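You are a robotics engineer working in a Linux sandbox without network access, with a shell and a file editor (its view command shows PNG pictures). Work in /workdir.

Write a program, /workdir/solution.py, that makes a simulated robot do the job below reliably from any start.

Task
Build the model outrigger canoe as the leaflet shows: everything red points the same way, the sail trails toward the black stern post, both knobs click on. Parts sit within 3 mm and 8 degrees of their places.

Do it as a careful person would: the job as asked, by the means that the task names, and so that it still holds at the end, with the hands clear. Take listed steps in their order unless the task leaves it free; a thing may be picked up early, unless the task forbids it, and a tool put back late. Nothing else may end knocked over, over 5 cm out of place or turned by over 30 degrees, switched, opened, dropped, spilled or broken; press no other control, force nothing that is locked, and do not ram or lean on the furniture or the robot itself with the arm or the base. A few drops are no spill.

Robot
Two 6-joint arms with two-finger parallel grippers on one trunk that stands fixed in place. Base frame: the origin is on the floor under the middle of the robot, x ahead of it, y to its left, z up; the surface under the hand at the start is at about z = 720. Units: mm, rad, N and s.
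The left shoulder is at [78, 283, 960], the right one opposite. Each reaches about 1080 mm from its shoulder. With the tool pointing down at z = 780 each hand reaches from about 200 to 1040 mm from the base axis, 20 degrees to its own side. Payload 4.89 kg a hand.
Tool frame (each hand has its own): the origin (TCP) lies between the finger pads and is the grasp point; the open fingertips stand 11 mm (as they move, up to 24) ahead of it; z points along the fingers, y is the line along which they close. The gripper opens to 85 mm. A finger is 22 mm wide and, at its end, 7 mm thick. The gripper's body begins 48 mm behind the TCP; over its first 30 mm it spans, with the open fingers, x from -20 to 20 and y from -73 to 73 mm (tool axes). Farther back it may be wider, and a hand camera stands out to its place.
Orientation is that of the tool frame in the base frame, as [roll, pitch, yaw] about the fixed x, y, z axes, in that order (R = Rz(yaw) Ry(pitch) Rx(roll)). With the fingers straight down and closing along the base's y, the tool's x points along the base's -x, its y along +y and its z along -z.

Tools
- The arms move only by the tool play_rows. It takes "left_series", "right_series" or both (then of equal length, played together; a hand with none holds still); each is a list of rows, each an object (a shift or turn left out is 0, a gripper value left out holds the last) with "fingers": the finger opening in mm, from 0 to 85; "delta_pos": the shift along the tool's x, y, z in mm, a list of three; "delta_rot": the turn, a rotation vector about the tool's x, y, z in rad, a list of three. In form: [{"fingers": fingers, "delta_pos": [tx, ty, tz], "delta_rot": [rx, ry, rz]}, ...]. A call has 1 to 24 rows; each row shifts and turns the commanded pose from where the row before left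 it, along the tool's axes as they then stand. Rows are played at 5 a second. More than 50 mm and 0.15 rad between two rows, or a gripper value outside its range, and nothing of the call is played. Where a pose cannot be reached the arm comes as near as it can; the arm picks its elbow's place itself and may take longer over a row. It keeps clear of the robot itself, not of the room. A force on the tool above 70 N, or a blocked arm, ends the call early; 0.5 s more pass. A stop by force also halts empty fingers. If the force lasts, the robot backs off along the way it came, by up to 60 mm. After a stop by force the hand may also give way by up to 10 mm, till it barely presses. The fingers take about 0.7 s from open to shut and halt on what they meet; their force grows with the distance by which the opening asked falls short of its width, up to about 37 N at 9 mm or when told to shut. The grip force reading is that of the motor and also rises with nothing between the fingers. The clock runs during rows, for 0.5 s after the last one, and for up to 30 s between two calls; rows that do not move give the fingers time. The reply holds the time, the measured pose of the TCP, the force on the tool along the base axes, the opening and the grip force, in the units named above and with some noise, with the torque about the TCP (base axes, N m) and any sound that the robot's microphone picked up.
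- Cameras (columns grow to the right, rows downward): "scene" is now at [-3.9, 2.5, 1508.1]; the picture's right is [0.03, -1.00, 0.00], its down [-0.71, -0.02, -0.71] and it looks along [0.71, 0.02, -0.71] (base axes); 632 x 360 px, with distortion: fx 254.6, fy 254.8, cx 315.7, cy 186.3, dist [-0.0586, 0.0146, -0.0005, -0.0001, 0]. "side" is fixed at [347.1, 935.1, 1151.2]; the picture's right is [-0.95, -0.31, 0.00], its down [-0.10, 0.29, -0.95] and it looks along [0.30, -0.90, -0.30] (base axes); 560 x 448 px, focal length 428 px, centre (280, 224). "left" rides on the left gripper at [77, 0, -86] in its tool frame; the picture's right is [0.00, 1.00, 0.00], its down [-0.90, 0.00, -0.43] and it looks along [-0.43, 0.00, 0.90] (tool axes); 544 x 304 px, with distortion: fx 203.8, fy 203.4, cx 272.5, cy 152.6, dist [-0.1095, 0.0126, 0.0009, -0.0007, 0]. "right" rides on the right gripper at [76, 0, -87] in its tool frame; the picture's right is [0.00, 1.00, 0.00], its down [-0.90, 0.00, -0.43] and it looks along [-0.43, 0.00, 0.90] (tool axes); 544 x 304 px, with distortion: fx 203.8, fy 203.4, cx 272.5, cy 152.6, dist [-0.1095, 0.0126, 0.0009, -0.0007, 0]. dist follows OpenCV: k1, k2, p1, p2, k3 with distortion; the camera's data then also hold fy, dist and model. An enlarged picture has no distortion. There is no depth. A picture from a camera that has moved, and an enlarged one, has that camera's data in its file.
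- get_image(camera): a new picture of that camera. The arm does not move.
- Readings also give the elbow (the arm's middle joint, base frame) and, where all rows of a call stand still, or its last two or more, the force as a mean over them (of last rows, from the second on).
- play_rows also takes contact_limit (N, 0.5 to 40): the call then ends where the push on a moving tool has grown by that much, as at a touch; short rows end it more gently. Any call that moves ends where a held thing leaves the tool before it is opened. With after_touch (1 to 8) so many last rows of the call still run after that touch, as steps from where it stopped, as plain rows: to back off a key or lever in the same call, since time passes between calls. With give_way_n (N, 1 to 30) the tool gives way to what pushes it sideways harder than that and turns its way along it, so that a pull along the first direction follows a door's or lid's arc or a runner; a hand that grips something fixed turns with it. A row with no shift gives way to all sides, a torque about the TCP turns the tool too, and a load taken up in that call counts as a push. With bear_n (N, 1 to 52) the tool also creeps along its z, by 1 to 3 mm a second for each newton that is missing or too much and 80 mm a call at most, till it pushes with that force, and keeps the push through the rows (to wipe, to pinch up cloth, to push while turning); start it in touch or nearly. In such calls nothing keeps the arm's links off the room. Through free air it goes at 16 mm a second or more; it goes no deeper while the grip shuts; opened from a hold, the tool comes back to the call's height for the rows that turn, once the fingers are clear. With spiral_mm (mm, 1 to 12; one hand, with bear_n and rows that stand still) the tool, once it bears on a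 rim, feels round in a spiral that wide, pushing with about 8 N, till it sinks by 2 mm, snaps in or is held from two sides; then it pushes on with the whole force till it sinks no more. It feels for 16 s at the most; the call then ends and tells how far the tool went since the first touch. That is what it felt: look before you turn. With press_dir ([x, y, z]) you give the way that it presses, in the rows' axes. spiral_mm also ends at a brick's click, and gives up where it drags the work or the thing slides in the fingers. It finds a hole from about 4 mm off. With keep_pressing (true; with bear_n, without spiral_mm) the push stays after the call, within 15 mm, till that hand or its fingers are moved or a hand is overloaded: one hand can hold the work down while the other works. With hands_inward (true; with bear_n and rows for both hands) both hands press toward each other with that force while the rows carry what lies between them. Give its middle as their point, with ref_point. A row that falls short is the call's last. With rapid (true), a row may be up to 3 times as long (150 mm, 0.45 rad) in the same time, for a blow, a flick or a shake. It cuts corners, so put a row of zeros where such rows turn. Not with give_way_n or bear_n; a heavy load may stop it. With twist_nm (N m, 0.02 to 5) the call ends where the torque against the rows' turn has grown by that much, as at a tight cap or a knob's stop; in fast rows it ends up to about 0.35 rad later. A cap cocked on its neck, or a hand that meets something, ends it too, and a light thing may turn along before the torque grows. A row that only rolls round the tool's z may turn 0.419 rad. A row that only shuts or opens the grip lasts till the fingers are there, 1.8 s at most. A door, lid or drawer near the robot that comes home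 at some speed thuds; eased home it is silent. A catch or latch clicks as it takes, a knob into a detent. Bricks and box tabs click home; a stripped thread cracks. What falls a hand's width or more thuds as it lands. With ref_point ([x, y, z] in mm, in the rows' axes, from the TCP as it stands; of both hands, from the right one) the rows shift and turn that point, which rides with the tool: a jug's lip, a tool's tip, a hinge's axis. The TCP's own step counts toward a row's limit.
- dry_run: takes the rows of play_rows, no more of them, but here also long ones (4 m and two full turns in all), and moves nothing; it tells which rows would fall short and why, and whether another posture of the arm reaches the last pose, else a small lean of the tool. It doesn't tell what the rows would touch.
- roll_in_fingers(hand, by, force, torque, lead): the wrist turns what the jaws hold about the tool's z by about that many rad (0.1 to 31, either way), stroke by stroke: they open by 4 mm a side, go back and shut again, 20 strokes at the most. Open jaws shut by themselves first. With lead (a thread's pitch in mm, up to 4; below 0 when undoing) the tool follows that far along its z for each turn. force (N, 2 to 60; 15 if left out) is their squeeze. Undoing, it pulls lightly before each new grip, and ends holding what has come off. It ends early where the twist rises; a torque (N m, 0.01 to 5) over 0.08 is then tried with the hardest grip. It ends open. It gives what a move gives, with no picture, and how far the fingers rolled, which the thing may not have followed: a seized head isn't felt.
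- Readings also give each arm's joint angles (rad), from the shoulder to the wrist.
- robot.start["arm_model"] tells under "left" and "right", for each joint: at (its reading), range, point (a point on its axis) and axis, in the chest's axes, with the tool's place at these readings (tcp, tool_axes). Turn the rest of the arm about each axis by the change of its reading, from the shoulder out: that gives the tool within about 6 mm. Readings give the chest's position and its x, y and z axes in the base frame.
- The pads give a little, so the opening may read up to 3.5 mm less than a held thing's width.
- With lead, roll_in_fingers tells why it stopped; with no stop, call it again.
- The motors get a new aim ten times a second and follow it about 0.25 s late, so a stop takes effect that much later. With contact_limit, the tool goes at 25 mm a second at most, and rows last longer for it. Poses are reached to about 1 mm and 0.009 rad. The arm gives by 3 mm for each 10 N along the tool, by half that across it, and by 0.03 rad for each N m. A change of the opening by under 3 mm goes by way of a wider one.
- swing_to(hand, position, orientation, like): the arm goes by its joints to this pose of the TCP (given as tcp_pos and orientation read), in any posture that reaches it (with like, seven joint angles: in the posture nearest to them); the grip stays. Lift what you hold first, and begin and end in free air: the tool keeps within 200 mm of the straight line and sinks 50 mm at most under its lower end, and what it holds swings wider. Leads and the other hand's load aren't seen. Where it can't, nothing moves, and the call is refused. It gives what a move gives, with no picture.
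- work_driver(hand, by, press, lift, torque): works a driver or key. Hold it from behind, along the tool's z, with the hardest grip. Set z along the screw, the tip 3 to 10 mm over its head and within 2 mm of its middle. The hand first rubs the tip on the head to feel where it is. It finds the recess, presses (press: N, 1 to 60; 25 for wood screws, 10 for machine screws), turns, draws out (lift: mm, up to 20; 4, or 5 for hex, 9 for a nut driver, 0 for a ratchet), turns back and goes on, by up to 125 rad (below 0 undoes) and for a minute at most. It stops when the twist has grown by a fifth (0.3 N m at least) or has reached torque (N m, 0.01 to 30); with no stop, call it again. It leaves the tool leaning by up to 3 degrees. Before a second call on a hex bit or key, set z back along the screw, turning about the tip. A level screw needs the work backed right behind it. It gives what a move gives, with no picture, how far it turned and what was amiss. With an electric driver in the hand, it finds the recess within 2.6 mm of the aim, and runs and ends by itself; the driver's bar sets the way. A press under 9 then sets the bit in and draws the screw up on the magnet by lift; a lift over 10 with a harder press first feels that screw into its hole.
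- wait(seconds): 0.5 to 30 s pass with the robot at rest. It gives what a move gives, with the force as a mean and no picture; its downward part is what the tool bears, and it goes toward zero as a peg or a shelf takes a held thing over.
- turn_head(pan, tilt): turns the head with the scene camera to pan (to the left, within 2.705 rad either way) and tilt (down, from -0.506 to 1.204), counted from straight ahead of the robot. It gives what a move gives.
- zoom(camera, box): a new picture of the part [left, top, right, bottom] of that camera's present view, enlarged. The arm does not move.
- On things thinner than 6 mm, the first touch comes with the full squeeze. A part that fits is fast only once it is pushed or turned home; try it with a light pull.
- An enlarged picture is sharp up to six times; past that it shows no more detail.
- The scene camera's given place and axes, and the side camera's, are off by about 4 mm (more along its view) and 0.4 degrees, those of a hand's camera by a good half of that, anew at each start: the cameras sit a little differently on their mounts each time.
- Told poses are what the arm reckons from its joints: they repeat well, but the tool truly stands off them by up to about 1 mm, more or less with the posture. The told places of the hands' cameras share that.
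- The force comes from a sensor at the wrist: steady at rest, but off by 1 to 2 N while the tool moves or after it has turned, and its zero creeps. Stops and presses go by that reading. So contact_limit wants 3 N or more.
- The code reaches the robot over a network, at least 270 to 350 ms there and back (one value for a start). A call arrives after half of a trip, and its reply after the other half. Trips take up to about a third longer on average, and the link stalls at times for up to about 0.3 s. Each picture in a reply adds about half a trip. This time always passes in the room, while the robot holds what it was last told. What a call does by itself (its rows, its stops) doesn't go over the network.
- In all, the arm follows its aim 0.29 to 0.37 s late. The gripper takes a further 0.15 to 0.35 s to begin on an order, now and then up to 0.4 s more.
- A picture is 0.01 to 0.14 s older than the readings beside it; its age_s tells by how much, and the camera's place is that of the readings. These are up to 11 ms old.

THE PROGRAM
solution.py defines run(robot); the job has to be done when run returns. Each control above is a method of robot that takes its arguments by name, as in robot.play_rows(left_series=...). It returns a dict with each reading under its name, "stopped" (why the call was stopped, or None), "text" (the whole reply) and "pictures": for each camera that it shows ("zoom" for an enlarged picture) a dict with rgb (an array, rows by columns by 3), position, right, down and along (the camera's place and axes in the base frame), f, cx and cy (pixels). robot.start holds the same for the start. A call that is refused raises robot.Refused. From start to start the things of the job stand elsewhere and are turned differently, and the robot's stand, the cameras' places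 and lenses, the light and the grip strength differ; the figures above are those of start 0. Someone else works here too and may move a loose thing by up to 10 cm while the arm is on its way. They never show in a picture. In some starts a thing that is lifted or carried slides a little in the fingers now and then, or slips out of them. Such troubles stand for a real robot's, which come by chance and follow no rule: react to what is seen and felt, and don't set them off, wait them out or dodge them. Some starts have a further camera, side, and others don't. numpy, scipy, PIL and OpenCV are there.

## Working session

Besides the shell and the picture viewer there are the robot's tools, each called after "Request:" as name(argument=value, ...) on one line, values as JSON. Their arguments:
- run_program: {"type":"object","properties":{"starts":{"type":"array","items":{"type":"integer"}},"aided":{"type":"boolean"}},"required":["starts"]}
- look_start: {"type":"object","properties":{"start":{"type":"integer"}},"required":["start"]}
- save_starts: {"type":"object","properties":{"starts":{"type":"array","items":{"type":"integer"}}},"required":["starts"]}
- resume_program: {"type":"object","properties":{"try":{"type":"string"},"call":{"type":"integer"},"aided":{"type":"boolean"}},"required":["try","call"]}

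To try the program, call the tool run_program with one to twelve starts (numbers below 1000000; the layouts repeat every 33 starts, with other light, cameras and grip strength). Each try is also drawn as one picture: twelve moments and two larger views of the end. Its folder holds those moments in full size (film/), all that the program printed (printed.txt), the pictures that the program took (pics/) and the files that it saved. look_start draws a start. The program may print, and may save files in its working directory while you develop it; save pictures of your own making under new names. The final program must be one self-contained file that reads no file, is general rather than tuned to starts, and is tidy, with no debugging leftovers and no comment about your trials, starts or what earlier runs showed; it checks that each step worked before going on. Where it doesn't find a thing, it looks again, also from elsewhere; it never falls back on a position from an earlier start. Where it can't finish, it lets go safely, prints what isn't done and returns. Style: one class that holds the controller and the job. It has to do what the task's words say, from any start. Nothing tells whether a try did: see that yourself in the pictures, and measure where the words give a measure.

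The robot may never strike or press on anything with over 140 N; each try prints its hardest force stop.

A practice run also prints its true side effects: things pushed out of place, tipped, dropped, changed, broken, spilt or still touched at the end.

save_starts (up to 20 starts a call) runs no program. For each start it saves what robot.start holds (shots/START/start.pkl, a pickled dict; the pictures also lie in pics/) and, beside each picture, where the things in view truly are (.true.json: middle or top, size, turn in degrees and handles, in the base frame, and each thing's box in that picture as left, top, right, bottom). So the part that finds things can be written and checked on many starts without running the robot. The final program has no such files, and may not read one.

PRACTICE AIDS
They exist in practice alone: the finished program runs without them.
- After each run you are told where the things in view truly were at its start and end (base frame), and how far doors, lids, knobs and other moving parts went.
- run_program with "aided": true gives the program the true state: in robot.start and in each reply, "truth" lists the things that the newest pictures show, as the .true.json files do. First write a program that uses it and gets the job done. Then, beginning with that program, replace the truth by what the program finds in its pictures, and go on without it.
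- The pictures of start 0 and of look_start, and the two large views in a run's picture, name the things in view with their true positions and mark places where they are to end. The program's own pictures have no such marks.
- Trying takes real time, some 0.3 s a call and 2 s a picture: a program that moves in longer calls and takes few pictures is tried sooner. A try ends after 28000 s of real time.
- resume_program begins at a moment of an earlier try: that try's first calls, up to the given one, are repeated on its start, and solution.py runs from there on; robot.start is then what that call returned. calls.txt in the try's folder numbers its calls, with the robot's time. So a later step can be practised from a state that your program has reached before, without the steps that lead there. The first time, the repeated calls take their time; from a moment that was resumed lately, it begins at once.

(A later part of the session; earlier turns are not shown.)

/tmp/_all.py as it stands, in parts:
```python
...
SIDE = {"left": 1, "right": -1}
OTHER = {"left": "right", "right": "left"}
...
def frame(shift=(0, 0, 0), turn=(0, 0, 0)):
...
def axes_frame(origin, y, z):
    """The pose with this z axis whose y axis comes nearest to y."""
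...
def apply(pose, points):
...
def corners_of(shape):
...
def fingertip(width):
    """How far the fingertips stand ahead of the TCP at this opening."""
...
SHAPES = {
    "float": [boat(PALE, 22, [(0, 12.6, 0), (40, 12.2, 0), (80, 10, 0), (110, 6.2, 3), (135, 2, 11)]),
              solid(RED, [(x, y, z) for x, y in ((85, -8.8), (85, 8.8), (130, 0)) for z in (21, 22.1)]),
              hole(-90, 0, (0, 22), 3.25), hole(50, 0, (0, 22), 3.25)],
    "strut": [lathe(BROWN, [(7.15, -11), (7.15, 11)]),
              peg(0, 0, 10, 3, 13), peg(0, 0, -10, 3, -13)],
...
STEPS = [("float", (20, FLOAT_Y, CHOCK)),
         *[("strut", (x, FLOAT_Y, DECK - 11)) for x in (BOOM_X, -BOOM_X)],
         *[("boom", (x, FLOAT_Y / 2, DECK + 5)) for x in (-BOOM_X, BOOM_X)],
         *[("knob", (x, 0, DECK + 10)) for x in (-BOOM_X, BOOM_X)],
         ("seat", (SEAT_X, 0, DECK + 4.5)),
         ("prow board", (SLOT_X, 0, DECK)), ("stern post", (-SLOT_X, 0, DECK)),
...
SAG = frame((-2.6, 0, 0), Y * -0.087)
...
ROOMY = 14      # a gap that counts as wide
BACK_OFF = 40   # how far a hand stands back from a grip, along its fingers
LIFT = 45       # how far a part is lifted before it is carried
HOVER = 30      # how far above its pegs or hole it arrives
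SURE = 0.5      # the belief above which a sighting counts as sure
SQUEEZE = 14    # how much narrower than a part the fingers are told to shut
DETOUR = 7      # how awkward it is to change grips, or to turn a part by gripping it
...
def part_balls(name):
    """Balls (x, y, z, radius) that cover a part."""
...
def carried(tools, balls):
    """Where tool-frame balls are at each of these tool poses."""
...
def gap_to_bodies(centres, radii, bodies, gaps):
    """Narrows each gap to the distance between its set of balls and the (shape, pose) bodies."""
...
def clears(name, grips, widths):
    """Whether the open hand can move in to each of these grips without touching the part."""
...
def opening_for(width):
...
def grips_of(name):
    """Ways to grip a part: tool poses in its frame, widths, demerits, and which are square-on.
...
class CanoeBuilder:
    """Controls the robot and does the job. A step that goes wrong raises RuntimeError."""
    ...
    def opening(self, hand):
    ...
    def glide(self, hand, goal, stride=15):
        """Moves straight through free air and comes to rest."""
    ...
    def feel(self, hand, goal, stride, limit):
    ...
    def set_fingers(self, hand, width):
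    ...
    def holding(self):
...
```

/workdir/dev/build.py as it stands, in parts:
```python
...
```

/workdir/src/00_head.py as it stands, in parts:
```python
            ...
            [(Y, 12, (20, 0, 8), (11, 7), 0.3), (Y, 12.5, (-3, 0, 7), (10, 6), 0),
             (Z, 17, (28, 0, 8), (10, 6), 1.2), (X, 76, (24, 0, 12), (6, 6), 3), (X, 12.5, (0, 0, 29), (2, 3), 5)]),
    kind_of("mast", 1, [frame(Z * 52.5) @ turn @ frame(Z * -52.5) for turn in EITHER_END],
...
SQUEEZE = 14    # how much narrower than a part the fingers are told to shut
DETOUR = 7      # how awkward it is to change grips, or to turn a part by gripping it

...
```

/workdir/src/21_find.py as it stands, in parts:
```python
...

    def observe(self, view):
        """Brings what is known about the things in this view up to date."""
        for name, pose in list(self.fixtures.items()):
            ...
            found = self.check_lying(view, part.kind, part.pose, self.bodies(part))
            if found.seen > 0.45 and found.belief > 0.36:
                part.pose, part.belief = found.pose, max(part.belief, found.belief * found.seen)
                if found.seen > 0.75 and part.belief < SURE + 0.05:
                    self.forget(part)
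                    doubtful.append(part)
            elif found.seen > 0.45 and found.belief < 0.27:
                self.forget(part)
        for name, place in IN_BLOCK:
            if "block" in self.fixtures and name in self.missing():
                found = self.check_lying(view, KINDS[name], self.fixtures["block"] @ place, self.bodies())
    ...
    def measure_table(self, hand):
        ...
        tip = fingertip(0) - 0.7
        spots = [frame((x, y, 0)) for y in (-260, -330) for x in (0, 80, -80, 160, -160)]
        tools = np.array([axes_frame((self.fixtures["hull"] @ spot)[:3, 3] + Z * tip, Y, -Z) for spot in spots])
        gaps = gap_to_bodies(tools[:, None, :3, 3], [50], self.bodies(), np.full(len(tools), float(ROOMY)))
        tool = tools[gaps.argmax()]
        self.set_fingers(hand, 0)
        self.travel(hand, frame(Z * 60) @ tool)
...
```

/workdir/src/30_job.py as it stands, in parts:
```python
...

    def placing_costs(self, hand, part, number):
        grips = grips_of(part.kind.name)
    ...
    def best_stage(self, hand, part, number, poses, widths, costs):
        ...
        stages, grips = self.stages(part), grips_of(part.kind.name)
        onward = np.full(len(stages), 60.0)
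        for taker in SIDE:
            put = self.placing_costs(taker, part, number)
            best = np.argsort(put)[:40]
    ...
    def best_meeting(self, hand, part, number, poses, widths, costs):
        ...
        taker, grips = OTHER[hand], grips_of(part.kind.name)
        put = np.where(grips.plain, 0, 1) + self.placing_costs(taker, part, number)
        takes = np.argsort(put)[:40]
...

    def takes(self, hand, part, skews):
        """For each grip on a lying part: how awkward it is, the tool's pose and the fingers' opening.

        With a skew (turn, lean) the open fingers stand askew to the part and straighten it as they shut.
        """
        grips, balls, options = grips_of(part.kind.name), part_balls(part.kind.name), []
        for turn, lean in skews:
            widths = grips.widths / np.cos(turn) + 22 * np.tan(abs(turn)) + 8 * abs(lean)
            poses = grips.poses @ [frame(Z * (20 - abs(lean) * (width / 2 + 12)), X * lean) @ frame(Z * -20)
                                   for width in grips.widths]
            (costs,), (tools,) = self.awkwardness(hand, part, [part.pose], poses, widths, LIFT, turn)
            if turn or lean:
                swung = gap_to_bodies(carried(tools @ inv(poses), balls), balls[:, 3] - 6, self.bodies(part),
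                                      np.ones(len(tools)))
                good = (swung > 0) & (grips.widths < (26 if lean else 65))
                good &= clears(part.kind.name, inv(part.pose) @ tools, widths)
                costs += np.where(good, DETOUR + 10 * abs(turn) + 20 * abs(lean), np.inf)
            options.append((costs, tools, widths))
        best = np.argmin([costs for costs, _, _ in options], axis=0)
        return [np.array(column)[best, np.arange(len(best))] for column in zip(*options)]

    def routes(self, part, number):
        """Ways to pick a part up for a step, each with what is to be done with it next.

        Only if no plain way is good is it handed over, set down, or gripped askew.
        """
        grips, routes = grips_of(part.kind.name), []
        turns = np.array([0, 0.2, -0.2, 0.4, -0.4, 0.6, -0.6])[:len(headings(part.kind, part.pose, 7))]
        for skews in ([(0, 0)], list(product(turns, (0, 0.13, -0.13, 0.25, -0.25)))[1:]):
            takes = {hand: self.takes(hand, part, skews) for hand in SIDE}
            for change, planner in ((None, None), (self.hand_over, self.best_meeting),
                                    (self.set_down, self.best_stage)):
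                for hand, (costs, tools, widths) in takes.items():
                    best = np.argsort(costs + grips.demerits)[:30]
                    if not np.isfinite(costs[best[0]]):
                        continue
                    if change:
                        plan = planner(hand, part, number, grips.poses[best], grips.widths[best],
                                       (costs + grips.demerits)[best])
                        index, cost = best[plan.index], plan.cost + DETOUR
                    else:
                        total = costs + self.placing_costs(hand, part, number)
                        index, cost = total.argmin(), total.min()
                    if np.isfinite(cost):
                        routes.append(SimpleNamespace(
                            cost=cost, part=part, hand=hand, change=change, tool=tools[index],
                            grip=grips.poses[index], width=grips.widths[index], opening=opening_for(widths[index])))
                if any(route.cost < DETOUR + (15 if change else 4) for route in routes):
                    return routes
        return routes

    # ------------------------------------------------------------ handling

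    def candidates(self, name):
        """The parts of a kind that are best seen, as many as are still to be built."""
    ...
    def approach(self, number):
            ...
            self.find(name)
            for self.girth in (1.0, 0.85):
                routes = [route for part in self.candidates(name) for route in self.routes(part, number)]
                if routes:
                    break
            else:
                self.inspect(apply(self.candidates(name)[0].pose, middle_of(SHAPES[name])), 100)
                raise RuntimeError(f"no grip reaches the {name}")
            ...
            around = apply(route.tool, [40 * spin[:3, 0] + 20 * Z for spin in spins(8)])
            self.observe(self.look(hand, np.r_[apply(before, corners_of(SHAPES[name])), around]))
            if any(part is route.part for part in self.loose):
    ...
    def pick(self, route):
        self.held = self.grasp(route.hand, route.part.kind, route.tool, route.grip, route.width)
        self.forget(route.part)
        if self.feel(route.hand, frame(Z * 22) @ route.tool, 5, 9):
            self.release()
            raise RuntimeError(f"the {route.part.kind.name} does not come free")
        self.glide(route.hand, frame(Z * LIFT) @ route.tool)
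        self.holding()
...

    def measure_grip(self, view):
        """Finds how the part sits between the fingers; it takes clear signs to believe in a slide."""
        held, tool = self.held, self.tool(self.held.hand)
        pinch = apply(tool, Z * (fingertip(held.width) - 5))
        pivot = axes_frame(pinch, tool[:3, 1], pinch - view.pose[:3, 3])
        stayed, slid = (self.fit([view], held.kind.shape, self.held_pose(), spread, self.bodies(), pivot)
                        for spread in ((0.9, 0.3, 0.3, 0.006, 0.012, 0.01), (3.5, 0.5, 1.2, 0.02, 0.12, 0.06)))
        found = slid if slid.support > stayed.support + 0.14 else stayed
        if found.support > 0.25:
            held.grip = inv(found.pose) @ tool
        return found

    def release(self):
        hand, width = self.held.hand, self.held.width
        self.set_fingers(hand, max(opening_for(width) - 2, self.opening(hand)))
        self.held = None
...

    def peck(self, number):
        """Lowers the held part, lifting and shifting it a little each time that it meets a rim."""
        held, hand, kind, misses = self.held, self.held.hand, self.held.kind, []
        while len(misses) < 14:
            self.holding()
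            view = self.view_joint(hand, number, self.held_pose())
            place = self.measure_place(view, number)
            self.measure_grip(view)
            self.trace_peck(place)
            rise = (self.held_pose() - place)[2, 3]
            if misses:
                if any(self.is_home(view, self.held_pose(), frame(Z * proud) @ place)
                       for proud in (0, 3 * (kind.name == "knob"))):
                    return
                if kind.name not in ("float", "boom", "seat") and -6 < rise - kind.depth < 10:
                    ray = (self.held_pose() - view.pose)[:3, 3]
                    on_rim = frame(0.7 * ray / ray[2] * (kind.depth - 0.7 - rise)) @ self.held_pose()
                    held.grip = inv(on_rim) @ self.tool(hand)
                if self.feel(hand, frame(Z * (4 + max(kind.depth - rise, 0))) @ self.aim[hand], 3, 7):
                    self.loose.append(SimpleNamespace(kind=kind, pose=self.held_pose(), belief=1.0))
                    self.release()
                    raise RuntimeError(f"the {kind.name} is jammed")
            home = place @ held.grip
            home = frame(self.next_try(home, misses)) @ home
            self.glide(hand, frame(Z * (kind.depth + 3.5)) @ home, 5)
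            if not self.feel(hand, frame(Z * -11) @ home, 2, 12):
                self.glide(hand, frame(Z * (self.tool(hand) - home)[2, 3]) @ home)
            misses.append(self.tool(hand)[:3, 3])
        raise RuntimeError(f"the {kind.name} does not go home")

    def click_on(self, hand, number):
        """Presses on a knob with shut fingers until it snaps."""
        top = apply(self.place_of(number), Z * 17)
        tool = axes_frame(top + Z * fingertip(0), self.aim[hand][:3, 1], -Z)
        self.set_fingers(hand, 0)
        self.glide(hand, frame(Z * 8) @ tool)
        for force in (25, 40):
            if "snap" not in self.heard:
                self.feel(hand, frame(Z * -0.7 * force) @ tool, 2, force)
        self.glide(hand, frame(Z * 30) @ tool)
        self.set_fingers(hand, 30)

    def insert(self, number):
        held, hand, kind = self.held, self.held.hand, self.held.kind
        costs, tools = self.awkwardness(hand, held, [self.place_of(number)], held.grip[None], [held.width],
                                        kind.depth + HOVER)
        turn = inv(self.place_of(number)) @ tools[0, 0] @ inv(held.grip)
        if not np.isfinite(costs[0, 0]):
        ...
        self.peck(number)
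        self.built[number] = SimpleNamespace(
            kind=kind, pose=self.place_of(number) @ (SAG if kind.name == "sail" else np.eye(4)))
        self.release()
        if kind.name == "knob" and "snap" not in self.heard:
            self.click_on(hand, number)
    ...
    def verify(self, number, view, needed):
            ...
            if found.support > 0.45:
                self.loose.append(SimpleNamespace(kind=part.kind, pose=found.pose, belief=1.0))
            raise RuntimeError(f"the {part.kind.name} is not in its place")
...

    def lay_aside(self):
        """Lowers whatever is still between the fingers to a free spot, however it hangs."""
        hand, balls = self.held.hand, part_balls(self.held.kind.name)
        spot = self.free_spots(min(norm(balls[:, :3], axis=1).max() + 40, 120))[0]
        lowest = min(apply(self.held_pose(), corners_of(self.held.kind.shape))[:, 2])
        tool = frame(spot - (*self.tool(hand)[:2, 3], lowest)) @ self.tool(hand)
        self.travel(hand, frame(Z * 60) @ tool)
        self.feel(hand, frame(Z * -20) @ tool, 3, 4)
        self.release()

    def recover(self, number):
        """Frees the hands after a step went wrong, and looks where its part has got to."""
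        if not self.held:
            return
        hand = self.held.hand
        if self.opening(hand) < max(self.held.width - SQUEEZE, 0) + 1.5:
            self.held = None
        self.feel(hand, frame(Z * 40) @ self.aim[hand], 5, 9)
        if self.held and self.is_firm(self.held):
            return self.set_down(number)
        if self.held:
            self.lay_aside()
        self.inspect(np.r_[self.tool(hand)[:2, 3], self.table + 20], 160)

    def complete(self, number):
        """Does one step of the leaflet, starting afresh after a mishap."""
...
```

```bash
cd /workdir && cat > /tmp/e.py <<'E'
exec(open('/workdir/dev/ed.py').read())
sub("(X, 76, (24, 0, 12), (6, 6), 3), (X, 12.5, (0, 0, 29), (2, 3), 5)]","(X, 76, (24, 0, 12), (6, 6), 4),\n             (X, 12.5, (0, 0, 29), (2, 3), 6)]")
sub("onward = np.full(len(stages), 60.0)","onward = np.full(len(stages), 3.0 * DETOUR)")
method('takes','''
    def takes(self, hand, part, skews):
        """For each grip on a lying part: how awkward it is, the tool's pose and the width to allow for.

        With a skew (turn, lean, nod) the open fingers stand askew to the part and straighten it as they shut.
        """
        grips, balls, options = grips_of(part.kind.name), part_balls(part.kind.name), []
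        for turn, lean, nod in skews:
            widths = grips.widths / np.cos(turn) + 22 * np.tan(abs(turn)) + 8 * abs(lean)
            poses = grips.poses @ [frame(Z * (20 - abs(lean) * (width / 2 + 12) - abs(nod) * 11), (lean, nod, 0))
                                   for width in grips.widths] @ frame(Z * -20)
            (costs,), (tools,) = self.awkwardness(hand, part, [part.pose], poses, widths, LIFT, turn)
            if lean:
                swung = gap_to_bodies(carried(tools @ inv(poses), balls), balls[:, 3] - 6, self.bodies(part),
                                      np.ones(len(tools)))
                good = (swung > 0) & (widths < 75) & (grips.widths * abs(lean) < 4.5)
                good &= clears(part.kind.name, inv(part.pose) @ tools, widths)
                costs += np.where(good, DETOUR + 10 * abs(turn) + 20 * abs(lean), np.inf)
            shift = np.diag((1, 0, 1)) @ (inv(grips.poses) @ poses)[:, :3, 3:]
            held = grips.poses @ [frame(offset.ravel(), Y * nod) for offset in shift]
            options.append((costs, tools, held, widths))
        best = np.argmin([option[0] for option in options], axis=0)
        return [np.array(column)[best, np.arange(len(best))] for column in zip(*options)]
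''')
method('takes','''
    def takes(self, hand, part, skews):
        """For each grip on a lying part: its awkwardness, the tool's pose, the resulting grip and the span.

        With a skew (turn, lean, nod) the open fingers stand askew to the part, and straighten it as they shut.
        """
        grips, balls, options = grips_of(part.kind.name), part_balls(part.kind.name), []
        for turn, lean, nod in skews:
            spans = grips.widths / np.cos(turn) + 22 * np.tan(abs(turn)) + 8 * abs(lean)
            tips = grips.poses @ [frame(Z * (20 - abs(lean) * (width / 2 + 12) - abs(nod) * 11), Y * nod)
                                  for width in grips.widths]
            poses = tips @ frame(turn=X * lean) @ frame(Z * -20)
            (costs,), (tools,) = self.awkwardness(hand, part, [part.pose], poses, spans, LIFT, turn)
            if lean:
                swung = gap_to_bodies(carried(tools @ inv(poses), balls), balls[:, 3] - 6, self.bodies(part),
                                      np.ones(len(tools)))
                good = (swung > 0) & (spans < 75) & (grips.widths * abs(lean) < 5)
                good &= clears(part.kind.name, inv(part.pose) @ tools, spans)
                costs += np.where(good, DETOUR + 10 * abs(turn) + 20 * abs(lean), np.inf)
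            options.append((costs, tools, tips @ frame(Z * -20), spans))
        best = np.argmin([option[0] for option in options], axis=0)
        return [np.array(column)[best, np.arange(len(best))] for column in zip(*options)]
''')
method('routes','''
    def routes(self, part, number):
        """Ways to pick a part up for a step, each with what is to be done with it next.

        Only if no plain way is good is it handed over, set down, or gripped askew.
        """
        grips, routes = grips_of(part.kind.name), []
        changes = ((None, None), (self.hand_over, self.best_meeting), (self.set_down, self.best_stage))
        for askew in (0, 0.5, 1, 1, 1, 1):
            skews = self.random.uniform(-askew, askew, (40 if askew else 1, 3)) * (0.6, 0.27, 0.09)
            takes = {hand: self.takes(hand, part, skews) for hand in SIDE}
            for change, planner in changes:
                for hand, (costs, tools, poses, spans) in takes.items():
                    best = np.argsort(costs + grips.demerits)[:30]
                    if not np.isfinite(costs[best[0]]):
                        continue
                    if change:
                        plan = planner(hand, part, number, poses[best], grips.widths[best],
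                                       (costs + grips.demerits)[best])
                        index, cost = best[plan.index], plan.cost + DETOUR
                    else:
                        total = costs + self.placing_costs(hand, part, number, poses)
                        index, cost = total.argmin(), total.min()
                    if np.isfinite(cost):
                        routes.append(SimpleNamespace(
                            cost=cost, part=part, hand=hand, change=change, tool=tools[index], grip=poses[index],
                            width=grips.widths[index], opening=opening_for(spans[index])))
                if any(route.cost < DETOUR + (15 if change else 4) for route in routes):
                    return routes
            if routes and askew:
                break
        return routes
''')
method('placing_costs','''
    def placing_costs(self, hand, part, number, poses):
        """How awkward it is to build a part in with each of its grips; a poor hold weighs heavily here."""
        grips, rise = grips_of(part.kind.name), part.kind.depth + HOVER
        costs = self.awkwardness(hand, part, [self.place_of(number)], poses, grips.widths, rise)[0][0]
        return costs + 1.5 * grips.demerits + grips.demerits ** 2
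''')
sub("put = self.placing_costs(taker, part, number)","put = self.placing_costs(taker, part, number, grips.poses)")
sub("+ self.placing_costs(taker, part, number)","+ self.placing_costs(taker, part, number, grips.poses)")
sub('''            for self.girth in (1.0, 0.85):
                routes = [route for part in self.candidates(name) for route in self.routes(part, number)]
                if routes:
                    break
            else:
''','''            routes = [route for part in self.candidates(name) for route in self.routes(part, number)]
            if not routes:
''')
sub("self.observe(self.look(hand, np.r_[apply(before, corners_of(SHAPES[name])), around]))","self.observe(self.look(hand, np.r_[apply(before, corners_of(SHAPES[name])), around]), route.part)")
sub('''    def observe(self, view):
        """Brings what is known about the things in this view up to date."""''','''    def observe(self, view, target=None):
        """Brings what is known about the things in this view up to date; of a target more is asked."""''')
sub('''            if found.seen > 0.45 and found.belief > 0.36:
                part.pose, part.belief = found.pose, max(part.belief, found.belief * found.seen)
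                if found.seen > 0.75 and part.belief < SURE + 0.05:
                    self.forget(part)
                    doubtful.append(part)
            elif found.seen > 0.45 and found.belief < 0.27:
                self.forget(part)
''','''            if found.seen > 0.45 and found.belief > 0.36:
                faded = part is target and found.belief < 0.7 * part.belief
                part.pose, part.belief = found.pose, max(part.belief, found.belief * found.seen)
                if found.seen > 0.75 and (faded or part.belief < SURE + 0.05):
                    self.forget(part)
                    doubtful.append(part)
            elif found.seen > 0.45 and (part is target or found.belief < 0.3):
                self.forget(part)
''')
sub('''        self.held = self.grasp(route.hand, route.part.kind, route.tool, route.grip, route.width)
        self.forget(route.part)
''','''        self.forget(route.part)
        self.held = self.grasp(route.hand, route.part.kind, route.tool, route.grip, route.width)
''')
method('measure_grip','''
    def measure_grip(self, view):
        """Finds how the part sits between the fingers; it takes clear signs to believe in a slide or a spin."""
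        held, tool, pose = self.held, self.tool(self.held.hand), self.held_pose()
        pinch = apply(tool, Z * (fingertip(held.width) - 5))
        seen_from = axes_frame(pinch, tool[:3, 1], pinch - view.pose[:3, 3])
        upright = frame(pinch - pose[:3, 3]) @ pose
        stayed, *shifted = (self.fit([view], held.kind.shape, pose, spread, self.bodies(), pivot) for spread, pivot in (
            ((0.9, 0.3, 0.3, 0.006, 0.012, 0.01), seen_from), ((3.5, 0.5, 1.2, 0.02, 0.12, 0.06), seen_from),
            ((0.6, 0.6, 0.6, 0.01, 0.01, 0.15), upright)))
        found = max((stayed, *shifted), key=lambda found: found.support + 0.14 * (found is stayed))
        if found.support > 0.25:
            held.grip = inv(found.pose) @ tool
        return found
''')
method('release','''
    def release(self, next_hold=None):
        hand, width = self.held.hand, self.held.width
        self.set_fingers(hand, min(max(opening_for(width) - 2, self.opening(hand) + 5), 85))
        self.held = next_hold
        self.glide(hand, self.aim[hand] @ frame(-Z * BACK_OFF), 8)
''')
sub('''        self.release()
        self.held = hold
''','''        self.release(hold)
''')
method('lay_aside','')
method('set_down','''
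    def lay_aside(self):
        """Lowers whatever is between the fingers to a free spot, however it hangs, and lets go."""
        hand, tool = self.held.hand, self.tool(self.held.hand)
        lowest = apply(self.held_pose(), corners_of(self.held.kind.shape))[:, 2].min()
        tool = frame(self.free_spots()[0] - (*tool[:2, 3], lowest)) @ tool
        self.travel(hand, frame(Z * 60) @ tool)
        self.feel(hand, frame(Z * -20) @ tool, 2, 4)
        self.release()

    def set_down(self, number):
        """Lays the held part on the table, if possible so that the next grip for its step will be easy."""
        held = self.held
        stage = self.best_stage(held.hand, held, number, held.grip[None], [held.width], 0)
        if not (np.isfinite(stage.cost) and self.is_firm(held)):
            return self.lay_aside()
        self.travel(held.hand, frame(Z * LIFT) @ stage.tool)
        self.holding()
        self.feel(held.hand, frame(Z * -1) @ stage.tool, 2, 4)
        self.loose.append(SimpleNamespace(kind=held.kind, pose=stage.pose, belief=0.7))
        self.release()
''')
method('peck','''
    def peck(self, number):
        """Lowers the held part, lifting and shifting it a little each time that it meets a rim.

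        It is pushed only so hard that it does not slide in the fingers.
        """
        held, hand, kind, misses = self.held, self.held.hand, self.held.kind, []
        limit = float(np.clip(0.24 * self.state[hand + "_gripper_force"], 4, 10))
        while len(misses) < 14:
            self.holding()
            view = self.view_joint(hand, number, self.held_pose())
            place = self.measure_place(view, number)
            self.measure_grip(view)
            self.trace_peck(place)
            rise = (self.held_pose() - place)[2, 3]
            if misses:
                if self.has_snapped() or any(self.is_home(view, self.held_pose(), frame(Z * proud) @ place)
                                             for proud in (0, 3 * (kind.name == "knob"))):
                    return
                if kind.name not in ("float", "boom", "seat") and -6 < rise - kind.depth < 10:
                    ray = (self.held_pose() - view.pose)[:3, 3]
                    on_rim = frame(0.7 * ray / ray[2] * (kind.depth - 0.7 - rise)) @ self.held_pose()
                    held.grip = inv(on_rim) @ self.tool(hand)
                if self.feel(hand, frame(Z * (4 + max(kind.depth - rise, 0))) @ self.aim[hand], 3, 7):
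                    self.loose.append(SimpleNamespace(kind=kind, pose=self.held_pose(), belief=0.7))
                    self.release()
                    raise RuntimeError(f"the {kind.name} is jammed")
            home = place @ held.grip
            home = frame(self.next_try(home, misses)) @ home
            self.glide(hand, frame(Z * (kind.depth + 3.5)) @ home, 5)
            if not self.feel(hand, frame(Z * -8) @ home, 0.6 + limit / 10, limit):
                self.glide(hand, frame(Z * (self.tool(hand) - home)[2, 3]) @ home)
            misses.append(self.tool(hand)[:3, 3])
        raise RuntimeError(f"the {kind.name} does not go home")

    def has_snapped(self):
        return self.heard.rfind("snap") > self.heard.rfind("pop")
''')
method('click_on','''
    def click_on(self, hand, number):
        """Presses on a knob with the lowest point of the shut fingers until it snaps."""
        tool, top = self.aim[hand], apply(self.place_of(number), Z * 17)
        tip = (-np.clip(30 * tool[2, 0], -8, 8), 0, fingertip(0))
        press = frame(top - apply(tool, tip)) @ tool
        self.set_fingers(hand, 0)
        for force in (18, 30):
            if not self.has_snapped():
                self.glide(hand, frame(Z * 7) @ press)
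                self.feel(hand, frame(Z * -0.7 * force) @ press, 2, force)
        self.glide(hand, frame(Z * 10) @ press)
        self.glide(hand, tool)
        self.set_fingers(hand, 27)
        if not self.has_snapped():
            raise RuntimeError("the knob does not click on")
''')
sub('''        self.built[number] = SimpleNamespace(
            kind=kind, pose=self.place_of(number) @ (SAG if kind.name == "sail" else np.eye(4)))
        self.release()
        if kind.name == "knob" and "snap" not in self.heard:''','''        self.built[number] = SimpleNamespace(
            kind=kind, pose=self.place_of(number) @ (SAG if kind.name == "sail" else np.eye(4)), belief=0.7)
        self.release()
        if kind.name == "knob" and not self.has_snapped():''')
sub("pose=found.pose, belief=1.0))","pose=found.pose, belief=0.7))")
method('recover','''
    def recover(self, number):
        """Frees the hands after a step went wrong, and looks where things have got to."""
        if number in self.built:
            self.loose.append(self.built.pop(number))
        if self.held:
            hand = self.held.hand
            if self.opening(hand) < max(self.held.width - SQUEEZE, 0) + 1.5:
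                self.held = None
            self.park(OTHER[hand])
            self.feel(hand, frame(Z * 40) @ self.aim[hand], 5, 9)
        self.look_round()
        if self.held:
            self.set_down(number)
''')
method('complete','''
    def succeeds(self, action, *arguments):
        """Tries something, and reports a mishap instead of passing it on."""
        try:
            action(*arguments)
        except (RuntimeError, self.robot.Refused) as trouble:
            print(trouble)
            self.trace_trouble(trouble)
            return False
        return True

    def complete(self, number):
        """Does one step of the leaflet, starting afresh after a mishap; tells whether it got done."""
        for _ in range(TRIES):
            if self.succeeds(self.build, number):
                return True
            self.succeeds(self.recover, number)
        return False

    def let_go(self):
        """Lowers what is held straight down until it rests on something, and opens the fingers."""
        hand = self.held.hand
        self.feel(hand, frame(Z * (self.table - self.aim[hand][2, 3])) @ self.aim[hand], 3, 4)
        self.release()

    def work(self):
        ready = any(self.succeeds(self.prepare) for _ in range(3))
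        done = ready and all(map(self.complete, range(len(STEPS))))
        for action in (self.lay_aside, self.let_go):
            if self.held:
                self.succeeds(action)
        for hand in 2 * list(SIDE):
            self.succeeds(self.park, hand)
        left = ", ".join(name for number, (name, _) in enumerate(STEPS) if number not in self.built)
        print("the canoe is built" if done else f"not built in: {left}")


def run(robot):
    CanoeBuilder(robot).work()
''')
sub("DETOUR = 7 ","TRIES = 6       # how often a step is begun before it is given up\nDETOUR = 7 ")
sub('''        spots = [frame((x, y, 0)) for y in (-260, -330) for x in (0, 80, -80, 160, -160)]
        tools = np.array([axes_frame((self.fixtures["hull"] @ spot)[:3, 3] + Z * tip, Y, -Z) for spot in spots])
        gaps = gap_to_bodies(tools[:, None, :3, 3], [50], self.bodies(), np.full(len(tools), float(ROOMY)))
        tool = tools[gaps.argmax()]
''','''        tool = axes_frame(self.free_spots()[0] + Z * tip, Y, -Z)
''')
E
python3 /tmp/e.py; cat > dev/t_job.py <<'E'
TRIES = 4
class Job(Debug):
    def prepare(self):
        super().prepare(); self.report('prepared'); log('table', self.table)
    def complete(self, n):
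        self.checkpoint(n); return super().complete(n)
    def look_round(self):
        super().look_round()
        if self.built: self.report('looked round', self.robot.truth)
    def click_on(self, *a):
        log(self.at(), 'CLICK_ON'); super().click_on(*a)
    def lay_aside(self):
        log(self.at(), 'LAY_ASIDE'); super().lay_aside()
def run(robot):
    try: Job(robot).work()
    except Exception:
        log(traceback.format_exc()); print('CRASHED')
E
(python3 dev/cover3.py 0 > /tmp/c1.txt 2>&1 &  python3 dev/cover3.py 1 > /tmp/c2.txt 2>&1; wait); cat /tmp/c1.txt /tmp/c2.txt | sed 's/  */ /g'
```

```text
013_start19 strut [-312. 162.] l~ 20/32/15 turn -0.05 lean 0.08 4s
013_start4 prow [-166. 91.] r*~ 54/28/12 turn -0.02 lean 0.20 8s
74 prow [-349. 181.] l>~ 31/22/17 turn 0.21 lean 0.07 5s
142 float [412. 234.] r~ 16/23/25 turn 0.27 lean 0.12 3s
201 prow [-444. 157.] l>~ 32/23/17 turn 0.27 lean 0.12 4s
220 prow [-383. 226.] l>~ 33/9/17 turn -0.06 lean 0.06 5s
249 prow [-200. 43.] l*~ 52/26/12 turn 0.09 lean 0.24 9s
280 prow [-262. 216.] NONE 15s
333 prow [-331. 203.] l* 22/59/12 turn 0.00 lean 0.00 5s
373 prow [-261. 163.] l*~ 47/32/17 turn -0.21 lean 0.09 5s
410 boom [387. 201.] r~ 11/5/14 turn -0.02 lean 0.09 3s
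494 prow [-276. 231.] NONE 15s
511 prow [-274. 193.] l* 39/9/12 turn 0.00 lean 0.00 5s
584 prow [-263. 133.] l>~ 32/11/17 turn -0.03 lean 0.13 4s
703 boom [367. 152.] r~ 19/20/14 turn 0.25 lean 0.12 2s
758 prow [-310. 130.] l*~ 30/50/12 turn -0.10 lean 0.01 6s
821 prow [-296. 113.] l>~ 30/32/17 turn -0.10 lean 0.02 4s
885 prow [-243. 31.] l>~ 31/2/17 turn -0.19 lean 0.03 5s
013_start12 prow [-243. -10.] l*~ 45/7/12 turn -0.00 lean 0.01 7s
44 strut [-354. 202.] l~ 17/15/15 turn -0.00 lean 0.26 11s
101 prow [-321. 158.] l*~ 44/27/17 turn 0.30 lean 0.08 4s
176 prow [-319. 72.] l>~ 29/20/17 turn 0.09 lean 0.06 4s
218 prow [-385. 262.] l>~ 38/34/17 turn 0.67 lean 0.20 7s
243 boom [387. 182.] r~ 16/14/14 turn 0.25 lean 0.13 2s
268 prow [-264. 237.] l*~ 55/52/17 turn 0.46 lean 0.17 7s
328 prow [-312. 148.] l*~ 48/47/17 turn 0.32 lean 0.06 4s
336 prow [-331. 267.] l* 40/40/12 turn 0.00 lean 0.00 6s
386 strut [-237. 152.] l~ 13/8/15 turn -0.02 lean 0.00 6s
465 prow [-388. 113.] l>~ 32/22/17 turn -0.30 lean 0.11 4s
499 prow [-319. 264.] l*~ 44/42/17 turn 0.16 lean 0.00 5s
551 prow [-370. 155.] l>~ 31/14/17 turn 0.25 lean 0.13 5s
615 prow [-307. 164.] l>~ 30/28/17 turn -0.10 lean 0.07 5s
728 prow [-311. 210.] l*~ 35/59/12 turn -0.58 lean 0.03 7s
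771 boom [427. 287.] r~ 21/32/14 turn -0.31 lean 0.05 2s
884 boom [340. 272.] r~ 13/9/14 turn -0.02 lean 0.10 2s
```

```bash
cd /workdir && python3 dev/build.py dev/dbg.py dev/t_job.py && python3 -m pyflakes solution.py 2>/dev/null | head
```

```text
1804 lines
```

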